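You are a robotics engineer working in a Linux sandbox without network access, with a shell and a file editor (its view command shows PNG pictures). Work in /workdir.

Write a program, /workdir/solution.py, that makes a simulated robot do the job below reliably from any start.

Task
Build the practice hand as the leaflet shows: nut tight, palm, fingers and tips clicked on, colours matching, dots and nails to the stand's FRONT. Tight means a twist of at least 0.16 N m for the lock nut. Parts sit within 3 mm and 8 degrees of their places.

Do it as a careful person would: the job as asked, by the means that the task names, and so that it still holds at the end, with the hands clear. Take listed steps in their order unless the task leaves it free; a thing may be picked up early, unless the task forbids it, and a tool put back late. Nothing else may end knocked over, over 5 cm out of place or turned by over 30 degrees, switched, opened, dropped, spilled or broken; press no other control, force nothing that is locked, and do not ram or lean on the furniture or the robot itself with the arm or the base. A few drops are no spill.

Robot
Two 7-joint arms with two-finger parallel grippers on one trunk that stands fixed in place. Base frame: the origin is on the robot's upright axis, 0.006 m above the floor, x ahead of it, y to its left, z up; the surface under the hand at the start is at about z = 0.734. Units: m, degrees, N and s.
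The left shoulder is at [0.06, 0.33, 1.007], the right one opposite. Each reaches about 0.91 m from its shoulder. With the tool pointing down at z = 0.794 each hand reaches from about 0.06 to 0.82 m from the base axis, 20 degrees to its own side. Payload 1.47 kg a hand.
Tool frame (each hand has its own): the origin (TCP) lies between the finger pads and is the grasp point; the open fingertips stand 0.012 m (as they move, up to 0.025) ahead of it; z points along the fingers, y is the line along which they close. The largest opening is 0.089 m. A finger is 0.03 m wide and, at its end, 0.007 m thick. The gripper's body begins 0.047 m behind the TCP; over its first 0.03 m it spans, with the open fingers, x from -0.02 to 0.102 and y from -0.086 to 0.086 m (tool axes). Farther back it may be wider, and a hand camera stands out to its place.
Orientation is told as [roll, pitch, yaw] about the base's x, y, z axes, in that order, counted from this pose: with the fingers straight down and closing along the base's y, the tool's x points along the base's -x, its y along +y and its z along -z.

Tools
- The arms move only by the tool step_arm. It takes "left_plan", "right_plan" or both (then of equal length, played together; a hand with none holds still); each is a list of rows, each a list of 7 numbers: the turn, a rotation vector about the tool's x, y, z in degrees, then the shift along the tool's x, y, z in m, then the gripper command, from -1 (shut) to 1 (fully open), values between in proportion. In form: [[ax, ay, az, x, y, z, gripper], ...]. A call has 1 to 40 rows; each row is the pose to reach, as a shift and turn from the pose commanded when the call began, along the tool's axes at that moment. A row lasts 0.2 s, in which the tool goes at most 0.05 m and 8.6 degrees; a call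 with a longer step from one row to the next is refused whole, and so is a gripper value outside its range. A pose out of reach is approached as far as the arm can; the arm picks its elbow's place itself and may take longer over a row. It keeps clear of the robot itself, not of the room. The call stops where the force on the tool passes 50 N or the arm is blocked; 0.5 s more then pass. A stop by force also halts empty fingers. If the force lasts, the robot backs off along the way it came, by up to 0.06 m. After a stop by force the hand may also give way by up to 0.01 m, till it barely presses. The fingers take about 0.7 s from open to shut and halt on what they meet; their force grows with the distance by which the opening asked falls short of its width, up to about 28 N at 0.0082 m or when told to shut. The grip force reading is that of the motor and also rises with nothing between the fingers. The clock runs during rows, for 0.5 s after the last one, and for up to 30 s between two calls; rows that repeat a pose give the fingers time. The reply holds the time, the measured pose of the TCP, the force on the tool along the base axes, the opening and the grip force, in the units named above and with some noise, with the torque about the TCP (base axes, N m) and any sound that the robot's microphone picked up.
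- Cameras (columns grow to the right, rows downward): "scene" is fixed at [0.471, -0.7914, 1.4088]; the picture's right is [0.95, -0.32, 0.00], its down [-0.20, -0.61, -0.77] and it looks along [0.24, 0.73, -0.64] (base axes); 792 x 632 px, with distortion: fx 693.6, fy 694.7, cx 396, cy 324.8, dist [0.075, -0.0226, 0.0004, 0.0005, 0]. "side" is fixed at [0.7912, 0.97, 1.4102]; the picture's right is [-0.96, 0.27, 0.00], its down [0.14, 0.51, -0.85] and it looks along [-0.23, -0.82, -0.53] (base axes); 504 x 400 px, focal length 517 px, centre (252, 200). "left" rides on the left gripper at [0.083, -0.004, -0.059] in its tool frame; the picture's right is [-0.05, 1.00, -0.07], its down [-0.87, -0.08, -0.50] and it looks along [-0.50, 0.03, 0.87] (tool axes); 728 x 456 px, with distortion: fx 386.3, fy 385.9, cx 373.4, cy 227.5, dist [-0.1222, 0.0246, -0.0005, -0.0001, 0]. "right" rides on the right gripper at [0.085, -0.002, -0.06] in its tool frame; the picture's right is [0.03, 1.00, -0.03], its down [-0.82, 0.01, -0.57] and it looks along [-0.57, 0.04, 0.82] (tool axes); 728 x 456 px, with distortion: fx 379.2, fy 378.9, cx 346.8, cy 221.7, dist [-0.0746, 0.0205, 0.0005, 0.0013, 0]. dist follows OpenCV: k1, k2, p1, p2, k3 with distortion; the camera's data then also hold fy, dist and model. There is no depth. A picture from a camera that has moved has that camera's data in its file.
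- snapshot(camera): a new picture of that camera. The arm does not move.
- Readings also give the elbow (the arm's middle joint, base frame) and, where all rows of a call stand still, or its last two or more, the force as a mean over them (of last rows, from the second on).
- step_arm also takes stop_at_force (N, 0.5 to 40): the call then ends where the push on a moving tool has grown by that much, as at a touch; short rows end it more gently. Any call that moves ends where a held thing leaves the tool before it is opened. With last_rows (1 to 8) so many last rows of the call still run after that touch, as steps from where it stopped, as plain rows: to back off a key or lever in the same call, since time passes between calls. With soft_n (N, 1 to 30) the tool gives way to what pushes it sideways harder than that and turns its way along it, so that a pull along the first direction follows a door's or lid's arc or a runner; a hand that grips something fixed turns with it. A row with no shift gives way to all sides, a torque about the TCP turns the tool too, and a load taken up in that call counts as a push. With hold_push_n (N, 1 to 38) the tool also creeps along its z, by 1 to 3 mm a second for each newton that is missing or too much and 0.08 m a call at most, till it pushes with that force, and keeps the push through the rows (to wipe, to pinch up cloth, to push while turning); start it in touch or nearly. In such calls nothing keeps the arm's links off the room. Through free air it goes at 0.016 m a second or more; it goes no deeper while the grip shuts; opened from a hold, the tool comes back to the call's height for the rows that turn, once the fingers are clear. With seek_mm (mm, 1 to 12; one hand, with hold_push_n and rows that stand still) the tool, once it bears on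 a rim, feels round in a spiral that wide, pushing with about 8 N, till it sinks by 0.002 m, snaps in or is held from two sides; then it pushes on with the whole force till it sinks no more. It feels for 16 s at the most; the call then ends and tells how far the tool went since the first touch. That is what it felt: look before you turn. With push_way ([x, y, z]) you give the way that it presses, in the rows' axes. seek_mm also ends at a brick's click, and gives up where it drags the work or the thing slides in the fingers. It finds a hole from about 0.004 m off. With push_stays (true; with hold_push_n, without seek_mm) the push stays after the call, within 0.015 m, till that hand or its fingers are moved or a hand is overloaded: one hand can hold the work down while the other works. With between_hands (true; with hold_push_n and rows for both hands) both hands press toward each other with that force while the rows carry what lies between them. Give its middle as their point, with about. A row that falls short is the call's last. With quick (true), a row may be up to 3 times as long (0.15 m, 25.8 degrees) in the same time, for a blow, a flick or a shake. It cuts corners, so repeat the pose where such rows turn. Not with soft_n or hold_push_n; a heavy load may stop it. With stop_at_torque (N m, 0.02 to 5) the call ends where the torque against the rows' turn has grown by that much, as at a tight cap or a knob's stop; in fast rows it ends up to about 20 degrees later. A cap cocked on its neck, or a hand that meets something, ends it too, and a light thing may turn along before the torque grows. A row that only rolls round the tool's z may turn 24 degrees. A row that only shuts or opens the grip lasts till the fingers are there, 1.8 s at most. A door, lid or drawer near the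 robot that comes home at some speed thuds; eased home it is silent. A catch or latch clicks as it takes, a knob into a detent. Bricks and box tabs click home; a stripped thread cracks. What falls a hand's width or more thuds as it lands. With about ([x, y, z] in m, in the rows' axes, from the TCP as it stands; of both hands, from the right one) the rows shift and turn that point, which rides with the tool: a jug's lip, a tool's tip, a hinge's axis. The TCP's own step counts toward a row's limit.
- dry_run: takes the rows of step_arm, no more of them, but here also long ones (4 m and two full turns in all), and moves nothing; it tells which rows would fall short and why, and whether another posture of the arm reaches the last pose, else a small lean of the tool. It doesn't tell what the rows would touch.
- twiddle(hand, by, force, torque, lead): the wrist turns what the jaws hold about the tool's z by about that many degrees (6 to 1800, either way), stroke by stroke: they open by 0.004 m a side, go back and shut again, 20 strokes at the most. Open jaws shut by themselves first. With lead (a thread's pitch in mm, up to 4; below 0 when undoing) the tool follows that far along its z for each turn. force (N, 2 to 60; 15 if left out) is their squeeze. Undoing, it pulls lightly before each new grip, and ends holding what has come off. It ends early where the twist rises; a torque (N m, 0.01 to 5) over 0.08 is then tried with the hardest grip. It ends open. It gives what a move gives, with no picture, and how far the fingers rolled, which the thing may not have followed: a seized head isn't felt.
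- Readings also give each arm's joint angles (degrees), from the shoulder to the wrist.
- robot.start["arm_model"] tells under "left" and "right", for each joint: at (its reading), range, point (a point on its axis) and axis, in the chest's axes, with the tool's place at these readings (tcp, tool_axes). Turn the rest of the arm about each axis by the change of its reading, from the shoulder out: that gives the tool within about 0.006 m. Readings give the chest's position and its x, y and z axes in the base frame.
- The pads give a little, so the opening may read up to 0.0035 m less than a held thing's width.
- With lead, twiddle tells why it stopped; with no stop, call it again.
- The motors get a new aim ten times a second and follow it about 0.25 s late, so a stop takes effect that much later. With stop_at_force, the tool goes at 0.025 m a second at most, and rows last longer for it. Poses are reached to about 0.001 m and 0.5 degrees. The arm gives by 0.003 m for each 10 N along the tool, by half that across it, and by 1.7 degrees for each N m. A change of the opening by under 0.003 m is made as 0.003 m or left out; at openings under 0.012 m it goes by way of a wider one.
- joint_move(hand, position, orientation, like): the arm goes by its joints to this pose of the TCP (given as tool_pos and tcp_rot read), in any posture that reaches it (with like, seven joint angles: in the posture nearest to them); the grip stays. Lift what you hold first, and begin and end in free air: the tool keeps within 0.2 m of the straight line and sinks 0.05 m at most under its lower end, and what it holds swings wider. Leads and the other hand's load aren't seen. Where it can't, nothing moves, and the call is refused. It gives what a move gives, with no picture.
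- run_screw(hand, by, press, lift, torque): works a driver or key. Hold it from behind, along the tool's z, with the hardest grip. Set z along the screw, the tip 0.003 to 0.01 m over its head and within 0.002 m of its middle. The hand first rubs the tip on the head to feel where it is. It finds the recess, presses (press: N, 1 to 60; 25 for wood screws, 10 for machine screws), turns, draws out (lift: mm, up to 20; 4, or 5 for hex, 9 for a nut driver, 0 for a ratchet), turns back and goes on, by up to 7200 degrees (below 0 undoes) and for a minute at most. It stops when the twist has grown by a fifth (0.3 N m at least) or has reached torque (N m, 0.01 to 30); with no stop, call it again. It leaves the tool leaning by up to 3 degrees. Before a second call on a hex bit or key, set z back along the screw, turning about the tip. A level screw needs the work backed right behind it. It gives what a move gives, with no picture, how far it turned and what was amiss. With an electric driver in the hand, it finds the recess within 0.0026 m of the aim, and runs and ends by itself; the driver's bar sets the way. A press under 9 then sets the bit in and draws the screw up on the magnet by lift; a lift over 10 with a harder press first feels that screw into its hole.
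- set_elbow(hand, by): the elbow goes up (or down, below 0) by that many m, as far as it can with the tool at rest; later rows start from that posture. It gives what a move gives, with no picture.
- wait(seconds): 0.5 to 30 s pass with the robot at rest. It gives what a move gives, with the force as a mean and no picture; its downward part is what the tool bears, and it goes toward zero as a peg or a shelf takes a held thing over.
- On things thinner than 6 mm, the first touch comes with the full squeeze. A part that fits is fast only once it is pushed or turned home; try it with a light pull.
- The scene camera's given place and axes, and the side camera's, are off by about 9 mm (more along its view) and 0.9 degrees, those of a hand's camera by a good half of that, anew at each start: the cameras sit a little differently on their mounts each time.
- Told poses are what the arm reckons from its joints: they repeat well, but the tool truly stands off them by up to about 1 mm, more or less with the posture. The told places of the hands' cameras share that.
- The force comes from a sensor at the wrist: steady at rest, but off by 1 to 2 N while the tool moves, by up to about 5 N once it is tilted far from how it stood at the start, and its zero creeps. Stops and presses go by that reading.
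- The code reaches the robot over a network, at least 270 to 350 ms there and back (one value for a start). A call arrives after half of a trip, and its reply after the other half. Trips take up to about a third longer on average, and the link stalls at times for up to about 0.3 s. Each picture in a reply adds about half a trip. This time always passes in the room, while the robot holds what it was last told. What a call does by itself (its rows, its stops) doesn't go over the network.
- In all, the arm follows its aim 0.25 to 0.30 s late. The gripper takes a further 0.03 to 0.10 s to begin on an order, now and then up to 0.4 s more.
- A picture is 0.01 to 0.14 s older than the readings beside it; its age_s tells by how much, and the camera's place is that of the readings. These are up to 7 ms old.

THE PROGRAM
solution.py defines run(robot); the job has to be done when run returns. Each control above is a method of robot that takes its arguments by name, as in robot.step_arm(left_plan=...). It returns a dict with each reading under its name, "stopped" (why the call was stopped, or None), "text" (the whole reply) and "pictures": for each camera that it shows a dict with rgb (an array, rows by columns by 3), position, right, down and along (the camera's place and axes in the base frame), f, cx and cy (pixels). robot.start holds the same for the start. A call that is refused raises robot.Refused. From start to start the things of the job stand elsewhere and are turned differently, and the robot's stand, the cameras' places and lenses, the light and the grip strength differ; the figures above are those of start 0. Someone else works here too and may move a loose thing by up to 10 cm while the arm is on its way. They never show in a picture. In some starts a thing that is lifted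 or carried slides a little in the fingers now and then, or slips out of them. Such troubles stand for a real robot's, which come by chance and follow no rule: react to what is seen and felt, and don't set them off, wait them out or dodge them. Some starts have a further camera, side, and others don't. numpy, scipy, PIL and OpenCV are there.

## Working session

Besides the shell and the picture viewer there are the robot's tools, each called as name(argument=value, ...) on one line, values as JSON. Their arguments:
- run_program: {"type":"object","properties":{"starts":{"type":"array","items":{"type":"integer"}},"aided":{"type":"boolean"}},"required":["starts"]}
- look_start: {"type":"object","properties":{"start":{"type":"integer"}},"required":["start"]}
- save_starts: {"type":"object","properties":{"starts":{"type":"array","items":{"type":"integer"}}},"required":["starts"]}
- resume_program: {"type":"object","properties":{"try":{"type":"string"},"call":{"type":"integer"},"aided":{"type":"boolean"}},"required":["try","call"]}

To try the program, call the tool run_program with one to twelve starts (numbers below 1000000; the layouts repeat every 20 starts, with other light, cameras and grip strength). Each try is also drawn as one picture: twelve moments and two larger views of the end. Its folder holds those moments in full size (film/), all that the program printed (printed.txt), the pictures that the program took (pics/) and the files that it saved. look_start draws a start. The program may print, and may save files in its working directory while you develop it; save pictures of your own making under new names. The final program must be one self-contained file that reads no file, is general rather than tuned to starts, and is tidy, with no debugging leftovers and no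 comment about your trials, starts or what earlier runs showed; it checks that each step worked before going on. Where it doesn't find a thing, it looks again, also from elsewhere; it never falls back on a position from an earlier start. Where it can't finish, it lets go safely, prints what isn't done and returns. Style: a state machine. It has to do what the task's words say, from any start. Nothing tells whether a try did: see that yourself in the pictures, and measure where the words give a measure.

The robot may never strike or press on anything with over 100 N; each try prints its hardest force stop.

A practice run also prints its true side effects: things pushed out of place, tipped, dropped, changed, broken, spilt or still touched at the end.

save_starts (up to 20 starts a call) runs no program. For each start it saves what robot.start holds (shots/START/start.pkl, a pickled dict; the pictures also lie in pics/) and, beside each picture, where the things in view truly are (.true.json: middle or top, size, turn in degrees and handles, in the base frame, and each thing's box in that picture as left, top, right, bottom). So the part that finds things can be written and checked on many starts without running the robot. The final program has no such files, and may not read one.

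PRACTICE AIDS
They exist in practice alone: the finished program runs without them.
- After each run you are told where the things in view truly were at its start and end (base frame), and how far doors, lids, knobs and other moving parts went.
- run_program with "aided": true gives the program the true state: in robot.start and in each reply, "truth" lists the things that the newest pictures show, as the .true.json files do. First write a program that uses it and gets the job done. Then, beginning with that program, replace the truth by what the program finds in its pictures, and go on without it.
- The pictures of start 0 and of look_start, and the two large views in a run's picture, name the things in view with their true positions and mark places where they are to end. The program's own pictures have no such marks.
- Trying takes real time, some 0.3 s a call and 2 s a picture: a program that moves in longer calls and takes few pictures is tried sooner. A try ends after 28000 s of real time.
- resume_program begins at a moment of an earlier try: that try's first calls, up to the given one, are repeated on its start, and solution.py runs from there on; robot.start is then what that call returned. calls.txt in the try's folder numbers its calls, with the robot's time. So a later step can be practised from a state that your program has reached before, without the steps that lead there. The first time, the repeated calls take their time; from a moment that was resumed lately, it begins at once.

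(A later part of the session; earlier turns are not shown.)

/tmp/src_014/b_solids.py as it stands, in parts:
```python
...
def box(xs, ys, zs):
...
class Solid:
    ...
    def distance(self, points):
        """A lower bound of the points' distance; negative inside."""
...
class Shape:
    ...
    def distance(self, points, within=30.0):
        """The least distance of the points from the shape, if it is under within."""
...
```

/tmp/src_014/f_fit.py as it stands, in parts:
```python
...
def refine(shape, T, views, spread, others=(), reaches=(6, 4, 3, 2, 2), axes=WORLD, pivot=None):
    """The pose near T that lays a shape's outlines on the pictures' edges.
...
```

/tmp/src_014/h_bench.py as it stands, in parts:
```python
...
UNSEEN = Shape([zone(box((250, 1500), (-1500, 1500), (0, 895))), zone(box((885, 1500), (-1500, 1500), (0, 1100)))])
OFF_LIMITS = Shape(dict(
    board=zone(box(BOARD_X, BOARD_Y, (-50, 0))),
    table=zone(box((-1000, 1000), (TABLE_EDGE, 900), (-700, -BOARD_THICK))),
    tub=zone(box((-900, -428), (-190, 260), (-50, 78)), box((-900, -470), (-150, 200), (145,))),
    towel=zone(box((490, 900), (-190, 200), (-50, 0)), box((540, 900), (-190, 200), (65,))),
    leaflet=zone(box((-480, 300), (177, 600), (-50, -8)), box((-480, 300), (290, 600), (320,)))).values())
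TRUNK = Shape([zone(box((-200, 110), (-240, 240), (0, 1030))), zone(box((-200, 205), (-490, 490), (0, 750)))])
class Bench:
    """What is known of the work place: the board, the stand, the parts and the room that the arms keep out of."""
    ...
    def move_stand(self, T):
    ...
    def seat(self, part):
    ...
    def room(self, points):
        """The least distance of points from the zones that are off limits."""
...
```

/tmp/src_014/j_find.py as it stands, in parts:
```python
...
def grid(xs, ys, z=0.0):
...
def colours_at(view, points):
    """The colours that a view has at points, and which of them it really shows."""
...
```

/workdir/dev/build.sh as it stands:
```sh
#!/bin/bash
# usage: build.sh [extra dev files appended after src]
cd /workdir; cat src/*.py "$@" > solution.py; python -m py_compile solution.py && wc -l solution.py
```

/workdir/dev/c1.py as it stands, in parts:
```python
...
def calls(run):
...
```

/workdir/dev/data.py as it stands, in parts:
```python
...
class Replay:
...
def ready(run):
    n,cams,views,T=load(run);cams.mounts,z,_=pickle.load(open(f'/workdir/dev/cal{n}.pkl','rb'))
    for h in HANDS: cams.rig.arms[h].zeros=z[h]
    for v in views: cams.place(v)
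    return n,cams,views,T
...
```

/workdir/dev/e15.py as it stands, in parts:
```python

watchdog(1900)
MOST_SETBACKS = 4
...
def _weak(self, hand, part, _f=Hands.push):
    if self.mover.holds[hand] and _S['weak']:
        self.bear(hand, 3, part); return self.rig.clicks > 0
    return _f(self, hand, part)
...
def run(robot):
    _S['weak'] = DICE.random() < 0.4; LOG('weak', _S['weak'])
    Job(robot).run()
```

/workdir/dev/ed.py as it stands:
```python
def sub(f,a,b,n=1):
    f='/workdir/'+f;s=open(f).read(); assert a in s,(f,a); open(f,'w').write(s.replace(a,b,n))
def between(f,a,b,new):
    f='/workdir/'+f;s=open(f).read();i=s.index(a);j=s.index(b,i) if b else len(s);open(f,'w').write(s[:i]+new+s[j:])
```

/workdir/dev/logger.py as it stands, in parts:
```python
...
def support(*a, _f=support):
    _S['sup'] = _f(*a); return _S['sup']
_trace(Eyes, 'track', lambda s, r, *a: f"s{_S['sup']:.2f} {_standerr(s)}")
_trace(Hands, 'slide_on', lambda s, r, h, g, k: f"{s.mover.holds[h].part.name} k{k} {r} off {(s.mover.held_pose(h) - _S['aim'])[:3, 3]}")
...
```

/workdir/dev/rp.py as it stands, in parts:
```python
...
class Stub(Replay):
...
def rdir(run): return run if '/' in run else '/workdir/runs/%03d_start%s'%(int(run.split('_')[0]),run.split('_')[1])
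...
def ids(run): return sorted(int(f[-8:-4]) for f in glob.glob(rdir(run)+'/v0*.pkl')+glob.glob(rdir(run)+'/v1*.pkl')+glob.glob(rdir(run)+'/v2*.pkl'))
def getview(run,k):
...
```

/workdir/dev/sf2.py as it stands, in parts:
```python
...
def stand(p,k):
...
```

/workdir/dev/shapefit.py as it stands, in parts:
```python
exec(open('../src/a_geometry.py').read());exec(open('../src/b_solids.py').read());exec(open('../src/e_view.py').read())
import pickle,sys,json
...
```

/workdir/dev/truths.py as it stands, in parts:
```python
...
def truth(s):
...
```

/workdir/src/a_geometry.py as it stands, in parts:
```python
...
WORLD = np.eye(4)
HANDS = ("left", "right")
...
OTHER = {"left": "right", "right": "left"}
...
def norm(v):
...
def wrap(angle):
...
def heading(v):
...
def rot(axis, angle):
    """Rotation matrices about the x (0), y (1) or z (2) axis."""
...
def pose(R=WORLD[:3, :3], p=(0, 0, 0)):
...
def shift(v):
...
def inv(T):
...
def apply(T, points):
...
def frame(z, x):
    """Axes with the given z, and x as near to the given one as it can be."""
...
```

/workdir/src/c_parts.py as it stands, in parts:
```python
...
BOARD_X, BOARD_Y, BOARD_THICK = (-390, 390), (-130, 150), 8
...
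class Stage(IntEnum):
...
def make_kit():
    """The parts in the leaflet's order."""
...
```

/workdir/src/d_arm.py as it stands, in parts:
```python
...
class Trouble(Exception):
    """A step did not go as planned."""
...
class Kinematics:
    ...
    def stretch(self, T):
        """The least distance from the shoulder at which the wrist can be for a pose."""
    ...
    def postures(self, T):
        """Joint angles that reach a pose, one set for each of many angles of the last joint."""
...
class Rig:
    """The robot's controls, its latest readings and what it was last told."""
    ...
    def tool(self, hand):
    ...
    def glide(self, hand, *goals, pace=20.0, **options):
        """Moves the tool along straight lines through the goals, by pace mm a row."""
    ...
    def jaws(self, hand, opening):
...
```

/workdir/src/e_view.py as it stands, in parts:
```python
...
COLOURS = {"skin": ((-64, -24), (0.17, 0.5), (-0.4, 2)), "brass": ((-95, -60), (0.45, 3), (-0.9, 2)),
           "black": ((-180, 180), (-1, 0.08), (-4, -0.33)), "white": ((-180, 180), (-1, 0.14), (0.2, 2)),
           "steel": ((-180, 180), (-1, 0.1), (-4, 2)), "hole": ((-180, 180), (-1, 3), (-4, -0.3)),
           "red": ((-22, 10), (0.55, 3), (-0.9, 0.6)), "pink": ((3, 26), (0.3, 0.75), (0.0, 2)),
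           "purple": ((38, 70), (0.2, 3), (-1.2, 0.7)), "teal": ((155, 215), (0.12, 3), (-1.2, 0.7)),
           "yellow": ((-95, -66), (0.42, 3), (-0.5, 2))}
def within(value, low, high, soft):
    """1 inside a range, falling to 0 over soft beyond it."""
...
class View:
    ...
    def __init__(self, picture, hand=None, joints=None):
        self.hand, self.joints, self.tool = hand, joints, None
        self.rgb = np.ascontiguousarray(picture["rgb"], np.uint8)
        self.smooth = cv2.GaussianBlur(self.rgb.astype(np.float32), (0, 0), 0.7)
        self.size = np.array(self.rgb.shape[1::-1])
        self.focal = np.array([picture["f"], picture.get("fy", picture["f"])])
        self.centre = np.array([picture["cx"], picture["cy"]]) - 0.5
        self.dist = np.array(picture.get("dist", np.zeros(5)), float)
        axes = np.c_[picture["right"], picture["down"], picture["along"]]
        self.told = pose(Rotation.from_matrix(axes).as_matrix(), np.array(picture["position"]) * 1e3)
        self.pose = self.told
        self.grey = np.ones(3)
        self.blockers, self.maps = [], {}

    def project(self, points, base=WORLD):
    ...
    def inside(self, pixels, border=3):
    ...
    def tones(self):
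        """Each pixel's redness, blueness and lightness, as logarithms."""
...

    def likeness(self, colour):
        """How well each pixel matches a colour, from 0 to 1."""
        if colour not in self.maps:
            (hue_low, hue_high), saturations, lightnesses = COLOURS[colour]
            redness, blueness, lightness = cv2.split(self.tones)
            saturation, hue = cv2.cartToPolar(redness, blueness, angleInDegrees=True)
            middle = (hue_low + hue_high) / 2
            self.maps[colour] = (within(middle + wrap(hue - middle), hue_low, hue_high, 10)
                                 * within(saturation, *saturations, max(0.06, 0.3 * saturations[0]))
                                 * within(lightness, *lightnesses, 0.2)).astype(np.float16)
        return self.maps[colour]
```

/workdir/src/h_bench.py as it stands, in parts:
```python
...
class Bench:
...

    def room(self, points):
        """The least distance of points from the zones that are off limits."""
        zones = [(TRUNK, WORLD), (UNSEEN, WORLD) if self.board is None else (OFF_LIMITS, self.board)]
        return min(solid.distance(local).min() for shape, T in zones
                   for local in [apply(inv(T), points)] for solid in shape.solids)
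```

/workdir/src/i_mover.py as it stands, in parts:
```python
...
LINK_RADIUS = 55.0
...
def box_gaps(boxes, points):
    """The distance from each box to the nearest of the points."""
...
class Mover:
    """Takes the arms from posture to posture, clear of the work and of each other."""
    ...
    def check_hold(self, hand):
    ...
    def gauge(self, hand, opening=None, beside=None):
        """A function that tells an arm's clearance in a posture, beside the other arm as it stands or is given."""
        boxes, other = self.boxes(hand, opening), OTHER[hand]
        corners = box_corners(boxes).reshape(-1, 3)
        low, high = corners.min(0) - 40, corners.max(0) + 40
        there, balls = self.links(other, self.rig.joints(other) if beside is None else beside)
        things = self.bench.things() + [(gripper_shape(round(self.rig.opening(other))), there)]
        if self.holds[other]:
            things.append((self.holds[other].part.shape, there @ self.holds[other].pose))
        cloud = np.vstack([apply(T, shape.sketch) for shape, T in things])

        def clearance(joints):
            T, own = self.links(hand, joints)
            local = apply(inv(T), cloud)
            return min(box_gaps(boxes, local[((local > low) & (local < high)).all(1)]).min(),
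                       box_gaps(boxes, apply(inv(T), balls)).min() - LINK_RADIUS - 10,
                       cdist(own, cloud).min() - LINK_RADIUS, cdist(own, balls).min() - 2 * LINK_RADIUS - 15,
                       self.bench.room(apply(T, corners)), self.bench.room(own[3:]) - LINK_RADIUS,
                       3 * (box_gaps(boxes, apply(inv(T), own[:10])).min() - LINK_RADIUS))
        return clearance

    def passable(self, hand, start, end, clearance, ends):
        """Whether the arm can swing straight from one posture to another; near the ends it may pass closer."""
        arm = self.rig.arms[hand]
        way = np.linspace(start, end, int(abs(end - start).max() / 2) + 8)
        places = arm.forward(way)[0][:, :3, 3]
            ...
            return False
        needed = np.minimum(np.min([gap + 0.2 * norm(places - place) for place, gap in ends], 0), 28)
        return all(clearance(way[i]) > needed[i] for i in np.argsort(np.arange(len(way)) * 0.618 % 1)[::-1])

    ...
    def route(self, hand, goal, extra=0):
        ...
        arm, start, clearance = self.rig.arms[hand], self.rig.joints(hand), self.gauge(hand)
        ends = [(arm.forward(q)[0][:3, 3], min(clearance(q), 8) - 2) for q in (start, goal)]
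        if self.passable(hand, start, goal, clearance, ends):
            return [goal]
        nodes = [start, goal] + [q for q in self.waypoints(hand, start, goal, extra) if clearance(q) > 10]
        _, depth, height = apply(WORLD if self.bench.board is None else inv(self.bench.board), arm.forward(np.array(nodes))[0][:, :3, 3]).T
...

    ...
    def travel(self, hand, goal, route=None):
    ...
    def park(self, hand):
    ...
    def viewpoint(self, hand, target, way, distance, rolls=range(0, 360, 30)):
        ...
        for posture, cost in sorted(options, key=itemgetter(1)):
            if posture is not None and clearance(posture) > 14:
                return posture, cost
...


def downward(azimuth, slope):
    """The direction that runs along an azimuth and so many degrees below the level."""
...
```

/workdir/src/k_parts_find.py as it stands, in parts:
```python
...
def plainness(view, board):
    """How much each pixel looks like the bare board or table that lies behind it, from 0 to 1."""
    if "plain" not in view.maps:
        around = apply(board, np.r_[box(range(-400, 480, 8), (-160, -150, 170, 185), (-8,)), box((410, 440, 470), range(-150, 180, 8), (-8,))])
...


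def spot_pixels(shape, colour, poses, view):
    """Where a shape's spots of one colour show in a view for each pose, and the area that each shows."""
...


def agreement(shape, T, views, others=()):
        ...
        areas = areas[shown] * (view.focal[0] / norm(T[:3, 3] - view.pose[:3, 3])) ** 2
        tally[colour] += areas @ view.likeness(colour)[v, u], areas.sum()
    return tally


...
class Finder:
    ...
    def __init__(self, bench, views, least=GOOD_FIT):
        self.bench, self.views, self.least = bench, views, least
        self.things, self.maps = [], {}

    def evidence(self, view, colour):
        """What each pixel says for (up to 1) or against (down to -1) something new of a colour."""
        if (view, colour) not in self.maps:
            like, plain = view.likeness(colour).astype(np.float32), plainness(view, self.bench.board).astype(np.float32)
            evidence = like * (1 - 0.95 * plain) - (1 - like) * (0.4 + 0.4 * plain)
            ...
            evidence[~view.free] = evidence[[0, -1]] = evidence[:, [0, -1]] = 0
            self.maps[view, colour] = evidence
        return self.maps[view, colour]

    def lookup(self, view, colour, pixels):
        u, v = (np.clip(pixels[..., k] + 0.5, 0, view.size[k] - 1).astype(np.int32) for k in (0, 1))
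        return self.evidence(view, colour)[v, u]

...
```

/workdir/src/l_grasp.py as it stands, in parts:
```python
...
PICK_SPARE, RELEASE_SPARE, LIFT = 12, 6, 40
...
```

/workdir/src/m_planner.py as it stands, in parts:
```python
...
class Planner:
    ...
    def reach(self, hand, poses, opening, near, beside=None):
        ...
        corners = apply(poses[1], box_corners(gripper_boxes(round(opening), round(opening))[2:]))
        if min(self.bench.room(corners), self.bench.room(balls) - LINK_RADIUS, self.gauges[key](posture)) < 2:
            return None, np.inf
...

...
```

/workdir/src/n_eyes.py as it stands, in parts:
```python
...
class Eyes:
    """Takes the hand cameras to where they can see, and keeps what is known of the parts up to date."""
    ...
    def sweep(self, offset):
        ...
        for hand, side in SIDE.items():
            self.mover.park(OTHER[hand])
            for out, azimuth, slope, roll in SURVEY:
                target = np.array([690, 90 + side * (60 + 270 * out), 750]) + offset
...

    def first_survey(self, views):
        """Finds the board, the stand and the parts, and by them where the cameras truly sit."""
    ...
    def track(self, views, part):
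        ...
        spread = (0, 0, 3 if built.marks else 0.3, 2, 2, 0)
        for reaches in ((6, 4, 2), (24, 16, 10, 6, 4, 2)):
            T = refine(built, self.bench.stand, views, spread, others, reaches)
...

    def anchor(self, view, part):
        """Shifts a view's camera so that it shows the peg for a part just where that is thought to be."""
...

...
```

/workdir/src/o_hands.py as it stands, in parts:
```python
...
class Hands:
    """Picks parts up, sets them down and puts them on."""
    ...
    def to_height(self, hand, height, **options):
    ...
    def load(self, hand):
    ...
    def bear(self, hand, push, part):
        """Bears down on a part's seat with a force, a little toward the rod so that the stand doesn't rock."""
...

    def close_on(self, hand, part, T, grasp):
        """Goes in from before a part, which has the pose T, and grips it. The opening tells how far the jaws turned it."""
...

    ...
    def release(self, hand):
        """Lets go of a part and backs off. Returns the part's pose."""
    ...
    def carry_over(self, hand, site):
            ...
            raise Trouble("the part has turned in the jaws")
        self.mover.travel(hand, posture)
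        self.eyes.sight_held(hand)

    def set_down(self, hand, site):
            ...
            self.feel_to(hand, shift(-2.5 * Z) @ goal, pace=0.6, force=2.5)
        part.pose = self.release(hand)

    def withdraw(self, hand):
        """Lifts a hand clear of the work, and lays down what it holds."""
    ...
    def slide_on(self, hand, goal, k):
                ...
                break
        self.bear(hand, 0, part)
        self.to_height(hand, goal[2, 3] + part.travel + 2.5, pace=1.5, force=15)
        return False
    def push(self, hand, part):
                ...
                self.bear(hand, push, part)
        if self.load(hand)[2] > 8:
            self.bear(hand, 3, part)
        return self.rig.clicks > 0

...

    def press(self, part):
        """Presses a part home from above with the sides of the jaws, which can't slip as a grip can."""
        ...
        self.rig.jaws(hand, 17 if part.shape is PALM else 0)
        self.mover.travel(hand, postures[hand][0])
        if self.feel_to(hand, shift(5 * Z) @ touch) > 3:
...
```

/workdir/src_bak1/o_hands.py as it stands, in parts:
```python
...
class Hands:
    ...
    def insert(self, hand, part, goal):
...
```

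```bash
cd /workdir && cat src/g_calibrate.py dev/t1.py dev/fake.py
```

```text
# ---------------------------------------------------------------- where the hand cameras truly sit

def tie_points(views):
    """Features seen in two views: the views' indices, and the sight lines in each camera's axes."""
    sift, features, ties = cv2.SIFT_create(1200, contrastThreshold=0.012, enable_precise_upscale=True), [], []
    for view in views:
        keys, codes = sift.detectAndCompute(cv2.cvtColor(view.rgb, cv2.COLOR_RGB2GRAY), 1 - view.covered(view.blockers, 40))
        features.append((view.rays([k.pt for k in keys]), np.sqrt(codes / codes.sum(1, keepdims=True))))
    for i, j in itertools.combinations(range(len(views)), 2):
        gaps = np.sqrt(np.maximum(2 - 2 * features[i][1] @ features[j][1].T, 0))
        match, two = gaps.argmin(1), np.partition(gaps, 1, axis=1)
        good = (two[:, 0] < 0.72 * two[:, 1]) & (gaps.argmin(0)[match] == np.arange(len(match)))
        ties.append(np.c_[np.tile([i, j], (good.sum(), 1)), features[i][0][good], features[j][0][match[good]]])
    ties = np.vstack(ties)
    return ties[:, :2].astype(int), ties[:, 2:].reshape(-1, 2, 3)


def misses(poses, pairs, rays):
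    """By what angle each pair of sight lines fails to meet."""
    a, b = np.einsum("nkij,nkj->kni", poses[pairs, :3, :3], rays)
    base = poses[pairs[:, 1], :3, 3] - poses[pairs[:, 0], :3, 3]
    n, m = np.cross(base, a), np.cross(base, b)
    return np.degrees((n * b).sum(1) / (np.hypot(norm(n), norm(m)) + 1e-9))


class Cameras:
    """Takes pictures with the hand cameras and corrects their told places."""

    def __init__(self, rig):
        self.rig = rig
        self.told = {h: inv(rig.tool(h)) @ View(rig.robot.start["pictures"][h]).told for h in HANDS}
        self.mounts = dict(self.told)
        self.greys = {h: np.full(3, 130.0) for h in HANDS}

    def snap(self, hand):
        view = View(self.rig.call("snapshot", camera=hand)["pictures"][hand], hand, self.rig.joints(hand))
        view.grey = self.greys[hand]
        view.blockers = [(gripper_shape(round(self.rig.opening(h)), h != hand), self.rig.tool(h)) for h in HANDS]
        return self.place(view)

    def place(self, view):
        view.tool = view.told @ inv(self.told[view.hand]) @ self.rig.arms[view.hand].correction(view.joints)
        view.pose = view.tool @ self.mounts[view.hand]
        return view


class Calibration:
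    """Finds the cameras' mounts and the joints' zero errors from views taken with open jaws."""

    SPREAD = np.repeat([0.6, 7, 0.1] * 2, [3, 3, 7] * 2)

    def __init__(self, cameras, views):
        self.cameras, self.views, self.pads = cameras, views, open_pads_shape()
        self.errors = np.zeros(len(self.SPREAD))
        self.pairs, self.rays = tie_points(views)
        self.adjust([], (24, 12, 6, 4), with_outlines=False)
        for hand, errors in zip(HANDS, self.errors.reshape(2, -1)):
            own = [self.from_tool(view) for view in views if view.hand == hand]
            errors[3:6] -= refine(self.pads, WORLD, own, (0, 0, 0, 9, 9, 9), reaches=(28, 18, 10, 6, 3))[:3, 3]
        self.adjust([], (8, 4, 3, 2))

    def from_tool(self, view):
        view = copy(view)
        view.pose, view.blockers = self.cameras.mounts[view.hand], []
        return view

    def assume(self, x, things):
        """Puts a set of errors into force. Returns each sighting as a view, a shape and a pose."""
        errors, moves = np.split(x, [len(self.errors)])
        for hand, e in zip(HANDS, errors.reshape(2, -1)):
            self.cameras.mounts[hand] = pose(turn(e[:3]), e[3:6]) @ self.cameras.told[hand]
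            self.cameras.rig.arms[hand].zeros = e[6:]
        things = [(shape, T @ pose(turn(m[:3]), m[3:])) for (shape, T), m in zip(things, moves.reshape(-1, 6))]
        return ([(view, *thing) for view in map(self.cameras.place, self.views) for thing in things]
                + [(self.from_tool(view), self.pads, WORLD) for view in self.views])

    def adjust(self, things, reaches, with_outlines=True):
        """Fits the errors, and the poses of the things in view, the first of which is level. Returns those poses."""
        spread = np.r_[self.SPREAD, np.full(6 * len(things), 3.0)]
        spread[len(self.SPREAD):][:2] = 1e-3
        x = np.r_[self.errors, np.zeros(6 * len(things))]
        for reach in reaches:
            marks = self.measure(self.assume(x, things), things, reach) if with_outlines else {}

            def misfits(x):
                sightings = self.assume(x, things)
                return np.concatenate([((sightings[k][0].project(points, sightings[k][2]) - pixels) * normals).sum(1)
                                       for k, (points, normals, pixels, _) in marks.items()]
                                      + [6.5 * misses(np.array([v.pose for v in self.views]), self.pairs, self.rays)])

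            misfit = misfits(x)
            slopes = np.array([(misfits(x + d) - misfit) * 100 for d in 0.01 * np.eye(len(x))]).T
            trust = np.concatenate([mark[3] for mark in marks.values()] + [np.full(len(self.pairs), 2.0)])
            x += robust_step(slopes, -misfit, trust, reach, spread, x)
        self.errors = x[:len(self.errors)]
        return [T for _, _, T in self.assume(x, things)[:len(things)]]

    def measure(self, sightings, things, reach):
        """The outline points of each sighting, with the edges found for them."""
        marks = {}
        for k, (view, shape, T) in enumerate(sightings):
            points, normals = outline(shape, T, view, [t for t in things if t[0] is not shape and shape is not self.pads])
            if len(points) > 3:
                offset, clear = edges(view, view.project(points, T), normals, reach)
                marks[k] = (points, normals, view.project(points, T) + normals * offset[:, None],
                            clear * (0.2 if shape is self.pads else 0.7))
        return marks


from rp import *
# offline check of press postures and watch options
for run,k in (('14_3',783),('14_4',935),('14_14',1109)):
    eyes,K,TR=state(run,[i for i in ids(run) if i>=k][0]);m=eyes.mover;b=eyes.bench
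    for name in ('palm','thumb finger','middle finger','little finger','middle tip'):
        part=K[name];c=part.shape.corners;crown=apply(b.seat(part),c[c[:,2]>part.shape.height-.5].mean(0));R=b.stand[:3,:3]@frame(downward(90,3),Z);touch=pose(R,crown+R@[16,0,-12])
        print(run,name,[(h,*(lambda p,c:(p.round().tolist() if p is not None else None,round(c,1)))(*m.posture(h,shift(35*Z)@touch,touch,near=m.homes[h]))) for h in HANDS])
import sys,pickle,time;sys.path.insert(0,'/workdir')
import solution as S
from solution import *
np.set_printoptions(precision=1,suppress=True,linewidth=170)
class Fake:
    class Refused(Exception): pass
    def __init__(s,n,verbose=False):
        s.start=pickle.load(open(f'/workdir/shots/{n}/start.pkl','rb'));s.r=dict(s.start,stopped=None);s.v=verbose;s.n=0
    def joint_move(s,hand,position,orientation,like):
        s.r=dict(s.r);s.r[hand+'_tool_pos']=position;s.r[hand+'_tcp_rot']=orientation;s.r[hand+'_joint angles']=like;s.n+=1
        if s.v: print('   jm',hand,np.array(position)*1e3,np.round(like))
        return s.r
if __name__=='__main__':
    for n in list(range(30))+[40,41,42,60,61]:
        f=Fake(n,n==0);rig=Rig(f);m=Mover(rig,Bench([]));t=time.time()
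        try:
          for h in HANDS: m.park(h)
        except Trouble as e: print(e,rig.joints(h),m.gauge(h)(rig.joints(h)),rig.tool('left')[:3,3],rig.tool('right')[:3,3])
        print(n,f.n,round(time.time()-t,2))
        if n==0:
          for h in HANDS:
            for q,lean in survey_postures(m,h):
                print(lean); m.travel(h,q)
            m.park(h)
```

```bash
cd /workdir && rm -rf /tmp/src_015 && cp -r src /tmp/src_015 && cat > /tmp/e.py <<'E'
import sys; sys.path.insert(0,'/workdir/dev')
from ed import *
between('src/e_view.py','''
    def likeness(self, colour):''',None,'''

def likeness(colour, tones):
    """How well tones match a colour, from 0 to 1."""
    hues, saturations, lightnesses = COLOURS[colour]
    redness, blueness, lightness = np.moveaxis(tones, -1, 0)
    middle = sum(hues) / 2
    return (within(middle + wrap(heading((redness, blueness)) - middle), *hues, 10)
            * within(np.hypot(redness, blueness), *saturations, max(0.06, 0.3 * saturations[0]))
            * within(lightness, *lightnesses, 0.2))


''')
sub('src/k_parts_find.py','view.likeness(colour)[v, u]','likeness(colour, view.tones[v, u])')
sub('src/k_parts_find.py','like, plain = view.likeness(colour).astype(np.float32), plainness(view, self.bench.board).astype(np.float32)','like, plain = likeness(colour, view.tones), self.plain[view].astype(np.float32)')
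sub('src/k_parts_find.py','self.maps[view, colour] = evidence','self.maps[view, colour] = evidence.astype(np.float16)')
sub('src/k_parts_find.py','return self.evidence(view, colour)[v, u]','return self.evidence(view, colour)[v, u].astype(np.float32)')
sub('src/k_parts_find.py','''        self.things, self.maps = [], {}

    def evidence''','''        self.things, self.maps = [], {}
        self.plain = {view: plainness(view, bench.board).astype(np.float16) for view in views}

    def evidence''')
between('src/k_parts_find.py','''    if "plain" not in view.maps:''','''def spot_pixels''','''    around = np.r_[box(range(-400, 480, 8), (-160, -150, 170, 185), (-8,)), box((410, 440, 470), range(-150, 180, 8), (-8,))]
    colours, shown = colours_at(view, apply(board, around))
    red, green, blue = np.log(np.median(colours[shown], 0) + 0.05) if shown.sum() > 8 else np.zeros(3)
    on_board = np.zeros(view.rgb.shape[:2], np.uint8)
    pixels = view.project(grid(np.linspace(*BOARD_X, 40), np.linspace(*BOARD_Y, 15)), board)
    for cell in np.stack([pixels[:-1, :-1], pixels[1:, :-1], pixels[1:, 1:], pixels[:-1, 1:]], 2).reshape(-1, 4, 2):
        if view.inside(cell, -150).all():
            cv2.fillConvexPoly(on_board, cell.astype(np.int32), 1)
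    table = (within(norm(view.tones[..., :2] - [red - green, blue - green]), 0, 0.04, 0.08)
             * within(view.tones[..., 2] - red, -9, 0.1, 0.25))
    grey = within(norm(view.tones[..., :2]), 0, 0.04, 0.05) * within(view.tones[..., 2], -0.2, 0.15, 0.15)
    return np.where(cv2.erode(on_board, None), grey, np.maximum(table, grey))


''')
sub('src/e_view.py','self.blockers, self.maps = [], {}','self.blockers = []')
# per-term clearance
between('src/h_bench.py','''    def room(self, points):''',None,'''    def room(self, points):
        """The least distance of points from each of the zones that are off limits."""
        zones = [(TRUNK, WORLD), (UNSEEN, WORLD) if self.board is None else (OFF_LIMITS, self.board)]
        return np.array([solid.distance(local).min() for shape, T in zones
                         for local in [apply(inv(T), points)] for solid in shape.solids])


''')
sub('src/i_mover.py','''A function that tells an arm's clearance in a posture, beside the other arm as it stands or is given.''','''A function that tells an arm's clearances in a posture, beside the other arm as it stands or is given.''')
between('src/i_mover.py','''            return min(box_gaps(boxes, local[''','''        return clearance''','''            return np.r_[box_gaps(boxes, local[((local > low) & (local < high)).all(1)]).min(),
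                         box_gaps(boxes, apply(inv(T), balls)).min() - LINK_RADIUS - 10,
                         cdist(own, cloud).min() - LINK_RADIUS, cdist(own, balls).min() - 2 * LINK_RADIUS - 15,
                         self.bench.room(apply(T, corners)), self.bench.room(own[3:]) - LINK_RADIUS,
                         3 * (box_gaps(boxes, apply(inv(T), own[:10])).min() - LINK_RADIUS)]
''')
sub('src/i_mover.py','''gap + 0.2 * norm(places - place) for place, gap in ends''','''gaps + 0.25 * norm(places - place)[:, None] for place, gaps in ends''')
sub('src/i_mover.py','all(clearance(way[i]) > needed[i] for','all((clearance(way[i]) > needed[i]).all() for')
sub('src/i_mover.py','min(clearance(q), 8) - 2','np.minimum(clearance(q), 8) - 2')
sub('src/i_mover.py','if clearance(q) > 10]','if clearance(q).min() > 10]')
sub('src/i_mover.py','clearance(posture) > 14','clearance(posture).min() > 14')
sub('src/m_planner.py','if min(self.bench.room(corners), self.bench.room(balls) - LINK_RADIUS, self.gauges[key](posture)) < 2:','if min(*self.bench.room(corners), *self.bench.room(balls) - LINK_RADIUS, *self.gauges[key](posture)) < 2:')
E
python3 /tmp/e.py; grep -n "gauge\|\.room(\|clearance(" src/*.py | cut -c1-150; dev/L.sh 15_12 | awk '$1>=176 && $1<=182' | cut -c1-200; python3 - <<'E'
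import pickle
f=open('/workdir/runs/015_start12/calls.pkl','rb')
while True:
    try: n,c,a,r=pickle.load(f)
    except EOFError: break
    if 193<=n<=206 : print(n,c, r['left_joint angles'], r['left_elbow'], a.get('like') and [round(x) for x in a['like']])
E
```

```text
src/i_mover.py:72:    def gauge(self, hand, opening=None, beside=None):
src/i_mover.py:83:        def clearance(joints):
src/i_mover.py:89:                         self.bench.room(apply(T, corners)), self.bench.room(own[3:]) - LINK_RADIUS,
src/i_mover.py:102:        return all((clearance(way[i]) > needed[i]).all() for i in np.argsort(np.arange(len(way)) * 0.618 % 1)[::-1])
src/i_mover.py:118:        arm, start, clearance = self.rig.arms[hand], self.rig.joints(hand), self.gauge(hand)
src/i_mover.py:119:        ends = [(arm.forward(q)[0][:3, 3], np.minimum(clearance(q), 8) - 2) for q in (start, goal)]
src/i_mover.py:122:        nodes = [start, goal] + [q for q in self.waypoints(hand, start, goal, extra) if clearance(q).min() > 10]
src/i_mover.py:187:        options, clearance = [], self.gauge(hand)
src/i_mover.py:193:            if posture is not None and clearance(posture).min() > 14:
src/m_planner.py:70:        self.gauges, self.sifted = {}, set()
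src/m_planner.py:83:        if key not in self.gauges:
src/m_planner.py:84:            self.gauges[key] = self.mover.gauge(hand, opening, beside)
src/m_planner.py:87:        if min(*self.bench.room(corners), *self.bench.room(balls) - LINK_RADIUS, *self.gauges[key](posture)) < 2:
 176 snap left
176 inspect thumbF [743.8 341.3 759.8] 89.1,84.1 | err [-0.2 0.3 -0.2] T 89,84.0
176 plan thumbF: left merit 0.93 th90 ph100 w20.9 cost 5.5 to [583.5 7.6 749.3] seats=False 
176 pick thumbF
 177 t322 step_ l [673.7 347.7 837.6] F [-0.7 0.2 0.2] Tz0.01 w32.5 
 178 t324 joint l [695.2 345.3 1059.6] F [-0.7 0.3 -0.1] Tz-0.02 w32.5 
 179 t327 joint l [748.4 352.1 952.1] F [-0.5 0.2 0.] Tz0.00 w32.5 
 180 t329 joint l [744.5 339.2 812.6] F [-0.4 -0.4 -0.4] Tz0.01 w32.5 
 182 snap left
182 confirm thumbF q0.80 [744. 341. 759.8] 89.0,84.0 | err [0. -0. -0.2] T 89,84.0
193 joint_move [93.1, 58.5, -50.7, 114.9, -105.1, 48.4, -135.4] [0.0858, 0.061, 1.1312] [94, 60, -52, 115, -104, 47, -135]
194 joint_move [106.2, 71.4, -59.4, 121.5, -119.3, 39.3, -157.4] [0.0239, 0.0431, 1.0749] [107, 72, -60, 122, -119, 38, -157]
195 wait [106.2, 71.3, -59.4, 121.6, -119.3, 39.3, -157.4] [0.0228, 0.043, 1.0751] None
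197 step_arm [104.1, 76.5, -55.2, 118.4, -114.7, 42.4, -157.8] [0.0307, 0.0361, 1.0458] None
198 step_arm [103.8, 76.9, -54.8, 118.1, -114.3, 42.7, -157.8] [0.0319, 0.0361, 1.0441] None
199 step_arm [103.8, 76.9, -54.8, 118.1, -114.3, 42.7, -157.8] [0.0319, 0.0361, 1.0441] None
200 step_arm [108.6, 75.0, -53.6, 123.0, -111.6, 44.0, -158.6] [0.0069, 0.0408, 1.0531] None
201 joint_move [98.4, 58.5, -51.0, 123.6, -97.6, 36.1, -144.7] [0.0611, 0.0601, 1.132] [97, 60, -47, 124, -96, 39, -143]
202 joint_move [94.1, 52.0, -49.0, 124.3, -94.0, 35.0, -141.2] [0.0821, 0.076, 1.1598] [86, 44, -41, 124, -80, 33, -128]
203 step_arm [102.8, 34.1, -60.0, 131.0, -94.1, 38.1, -155.5] [0.0631, 0.139, 1.235] None
204 joint_move [94.6, 23.5, -55.9, 130.7, -74.2, 30.3, -137.5] [0.0919, 0.183, 1.264] [91, 22, -52, 130, -76, 32, -137]
205 joint_move [76.4, 9.3, -40.6, 129.7, -57.8, 27.3, -118.5] [0.1139, 0.254, 1.2902] [80, 10, -44, 130, -57, 27, -119]
206 joint_move [72.2, -2.6, -40.2, 129.4, -38.9, 20.9, -100.0] [0.0999, 0.3148, 1.3021] [68, -2, -36, 129, -39, 21, -101]
```

```bash
cd /workdir && cat > /tmp/e.py <<'E'
import sys; sys.path.insert(0,'/workdir/dev')
from ed import *
f='src/o_hands.py'
sub(f,'''    def close_on(self''','''    def relax(self, hand):
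        self.rig.glide(hand, self.rig.tool(hand), pace=8)
        self.mover.check_hold(hand)

    def close_on(self''')
sub(f,'''        self.bear(hand, 0, part)
''','''        self.relax(hand)
''')
sub(f,'''        if self.load(hand)[2] > 8:
            self.bear(hand, 3, part)
''','''        if self.load(hand)[2] > 8:
            self.relax(hand)
''')
sub(f,'''        part.pose = self.release(hand)
''','''        part.pose = self.release(hand)
        self.to_height(hand, goal[2, 3] + 2 * LIFT, force=10)
''')
between(f,'''    def press(self, part):''','''        self.mover.park(OTHER[hand])
        self.rig.jaws(hand, 17''','''    def pressings(self, part):
        """Ways to lay the jaws' sides on a part's top: from the front, or from the side and behind the nail for a tip.

        Each is a cost, the hand, its posture above the part, and the tool's pose on it.
        """
        corners = part.shape.solids[0].corners if part.is_tip else part.shape.corners
        crown = apply(part.pose, corners[corners[:, 2] > corners[:, 2].max() - 0.5].mean(0) + 4.5 * part.is_tip * Y)
        inward = 180 * (apply(inv(self.bench.stand), crown)[0] > 0)
        for hand, askew in itertools.product(HANDS, (-15, 0, 15)):
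            R = self.bench.stand[:3, :3] @ frame(downward(inward + askew if part.is_tip else 90, 3), Z)
            touch = pose(R, crown + R @ [16, 0, -17 if part.is_tip else -12])
            posture, cost = self.mover.posture(hand, shift(35 * Z) @ touch, touch)
            yield cost + abs(askew) / 30, hand, posture, touch

    def press(self, part):
        """Presses a part home from above, where the jaws can't slip as a grip can."""
        _, hand, posture, touch = min(self.pressings(part), key=itemgetter(0))
        if posture is None:
            raise Trouble(f"the top of the {part.name} is out of reach")
''')
sub(f,'self.mover.travel(hand, postures[hand][0])','self.mover.travel(hand, posture)')
between('src/n_eyes.py','''        for reaches in ((6, 4, 2), (24''','''    def anchor(''','''        fits = [refine(built, self.bench.stand, views, spread, others, reaches[first:])
                for reaches in [(28, 20, 13, 9, 6, 4, 2)] for first in (4, 2, 0)]
        merit, T = max(((support(built, T, views, others), T) for T in fits), key=itemgetter(0))
        if merit < 0.3:
            self.bench.surveyed = False
            raise Trouble("the stand is not where it was")
        self.bench.move_stand(T)

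''')
sub('dev/logger.py','''    _S['sup'] = _f(*a); return _S['sup']''','''    r = _f(*a); _S['sup'] = _S.get('sup', [])[-2:] + [round(float(r), 2)]; return r''')
sub('dev/logger.py','''s{_S['sup']:.2f}''','''s{_S['sup']}''')
sub('dev/e15.py','self.bear(hand, 3, part); return','self.relax(hand); return')
E
python3 /tmp/e.py; cd dev; cat > t1.py <<'E'
from data import *
# offline check of press postures
B=pickle.load(open('boards.pkl','rb')) 
for n in range(20):
    t=truth(n)['practice hand stand']; kit=make_kit();rig=Rig(Replay(n));bench=Bench(kit)
    bench.board=bench.stand=pose(rot(2,t['yaw']),np.array(t['centre'])*1e3-54*Z);mover=Mover(rig,bench);hands=Hands(Eyes(mover))
    rig.reading=dict(rig.reading)
    for h in HANDS: rig.reading[h+'_joint angles']=mover.homes[h]
    s=''
    for p in kit:
        p.pose=bench.seat(p);p.stage=Stage.CHECKED
        if p.shape.keyed:
            c,h,q,T=min(hands.pressings(p),key=itemgetter(0)); s+=f" {h[0]}{c:.1f}/{rig.arms[h].stretch(T):.0f}"+('' if q is None or mover.gauge(h,0)(q).min()>5 else '!')
    print(n,bench.stand[:3,3].round(),t['yaw'],s)
E
timeout 200 python3 t1.py
```

```text
Traceback (most recent call last):
  File "/workdir/dev/t1.py", line 5, in <module>
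    t=truth(n)['practice hand stand']; kit=make_kit();rig=Rig(Replay(n));bench=Bench(kit)
      ~~~~~~~~^^^^^^^^^^^^^^^^^^^^^^^
KeyError: 'practice hand stand'
```

```bash
cd /workdir/dev; cat truths.py; python3 -c "
import pickle;B=pickle.load(open('boards.pkl','rb'));print(type(B),len(B), list(B)[:20] if isinstance(B,dict) else B[0])"; sed -i "s/t=truth(n)\['practice hand stand'\];/t=truth(n).get('practice hand stand') or (n<10 and truth(n+20).get('practice hand stand'))\n    if not t: continue\n   /" t1.py; timeout 200 python3 t1.py
```

```text
import json,glob,numpy as np,pickle
def truth(s):
    T={}
    for f in glob.glob(f'/workdir/shots/{s}/pics/*.true.json'):
        for t in json.load(open(f))['things']: T[t['name']]=t
    return T
if __name__=='__main__':
    for s in (0,20,40,60,1000,1,21,41,61,1001,2,22,42,1002):
        T=truth(s);st=pickle.load(open(f'/workdir/shots/{s}/start.pkl','rb'))
        print(s,[(n[-5:],T[n]['centre'],T[n].get('yaw'),T[n].get('tilt')) for n in ('wash tub','practice palm','red nail fingertip','practice ring finger') if n in T],np.round(st['left_tool_pos'],2),np.round(st['right_tool_pos'],2))
    import collections
    print(collections.Counter(n for s in glob.glob('/workdir/shots/*') for n in truth(s.split('/')[-1])))
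<class 'dict'> 15 [2, 3, 4, 5, 7, 8, 9, 10, 11, 12, 14, 17, 20, 21, 26]
1 [707. 106. 755.] -96.0  r1.7/545 l1.8/435! l1.5/424 l1.6/419 r1.6/554 r1.7/572 r1.5/556 r1.3/565 r1.3/574 l1.4/608 l1.5/612
2 [674. 194. 747.] -85.0  r1.8/561 l1.8/387! l1.5/372 l1.6/364 r1.7/568 r1.8/585 r1.6/605 r1.5/611 r1.5/618 l1.3/536 l1.4/539
3 [693.  62. 742.] -86.0  l1.5/428 r1.7/456! r1.4/465 l1.3/432 l1.4/420 l1.4/408 r1.6/589 r1.4/590 r1.4/592 l1.3/543 l1.4/541
4 [702.  62. 758.] -94.0  l1.6/428 l1.6/454! l1.3/440 l1.3/431 l1.4/423 l1.6/416 r1.5/554 r1.3/560 r1.3/567 l1.4/591 l1.4/593
5 [690. 130. 751.] -85.0  l1.6/396 l1.6/429! l1.4/412 l1.3/400 l1.4/390 l1.6/381 r1.6/602 r1.4/606 r1.4/611 l1.3/540 l1.3/541
6 [724.  83. 741.] -89.0  l1.6/443 l1.7/473! l1.4/457 l1.3/446 l1.4/437 l1.5/428 r1.6/606 r1.5/609 r1.5/613 l1.4/589 l1.4/589
7 [722.  47. 752.] -87.0  l1.5/458 r1.6/473! r1.4/482 l1.3/464 l1.3/451 l1.4/440 r1.6/610 r1.5/612 r1.5/614 l1.4/577 l1.4/575
8 [675. 125. 757.] -84.0  l1.5/385 l1.5/420 l1.3/402 l1.3/390 l1.4/378 l1.5/368 r1.5/592 r1.4/596 r1.4/600 l1.3/520 l1.3/520
11 [696.  63. 743.] -93.0  l1.7/424 l1.6/452! l1.4/436 l1.4/426 l1.5/418 l1.7/410 r1.5/554 r1.4/558 r1.4/565 l1.4/580 l1.4/581
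13 [683. 135. 746.] -88.0  l1.8/386 l1.7/414! l1.4/398 l1.5/389 l1.6/380 r1.7/554 r1.6/581 r1.4/586 r1.4/593 l1.3/548 l1.4/550
14 [689. 157. 744.] -85.0  l1.8/386! l1.7/416! l1.4/399 l1.4/389 l1.5/380 r1.8/566 r1.6/608 r1.5/612 r1.5/618 l1.3/542 l1.4/544
15 [678. 192. 756.] -88.0  r1.8/569 l1.8/386! l1.6/374 r1.6/560 r1.7/577 r1.7/594 r1.6/592 r1.4/600 r1.4/609 l1.3/554 l1.4/559
16 [734. 138. 744.] -88.0  l1.7/434 l1.7/459! l1.4/445 l1.4/436 l1.5/429 l1.7/423 r1.9/631 r1.9/581 r1.9/588 l1.4/599 l1.5/601
17 [701. 151. 745.] -86.0  l1.7/399 l1.6/427! l1.4/412 l1.4/402 l1.5/393 r1.8/572 r1.6/613 r1.5/618 r1.6/623 l1.3/558 l1.4/561
```

```bash
cd /workdir/dev; cat > m1.py <<'E'
from rp import *
import resource
run=sys.argv[1]
rig=Rig(Stub(rdir(run)));bench=Bench(make_kit());eyes=Eyes(Mover(rig,bench))
print('base',resource.getrusage(0).ru_maxrss//1024)
views=[getview(run,k) for k in ids(run)[:12]]
for v in views: v.grey=eyes.cameras.greys[v.hand]; v.rec=None
print('views',resource.getrusage(0).ru_maxrss//1024)
t=time.time();eyes.first_survey(views)
print('survey',resource.getrusage(0).ru_maxrss//1024,time.time()-t,[p.name for p in bench.parts if p.pose is None])
E
timeout 300 python3 m1.py 15_11
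```

```text
base 108
views 172
survey 320 30.379765033721924 []
```

```bash
cd /workdir; sed -i 's/DICE.random() < 0.4/DICE.random() < 0.25/; s/watchdog(1900)/watchdog(2300)/' dev/e15.py; dev/build.sh dev/logger.py dev/e15.py
```

```text
2543 solution.py
```

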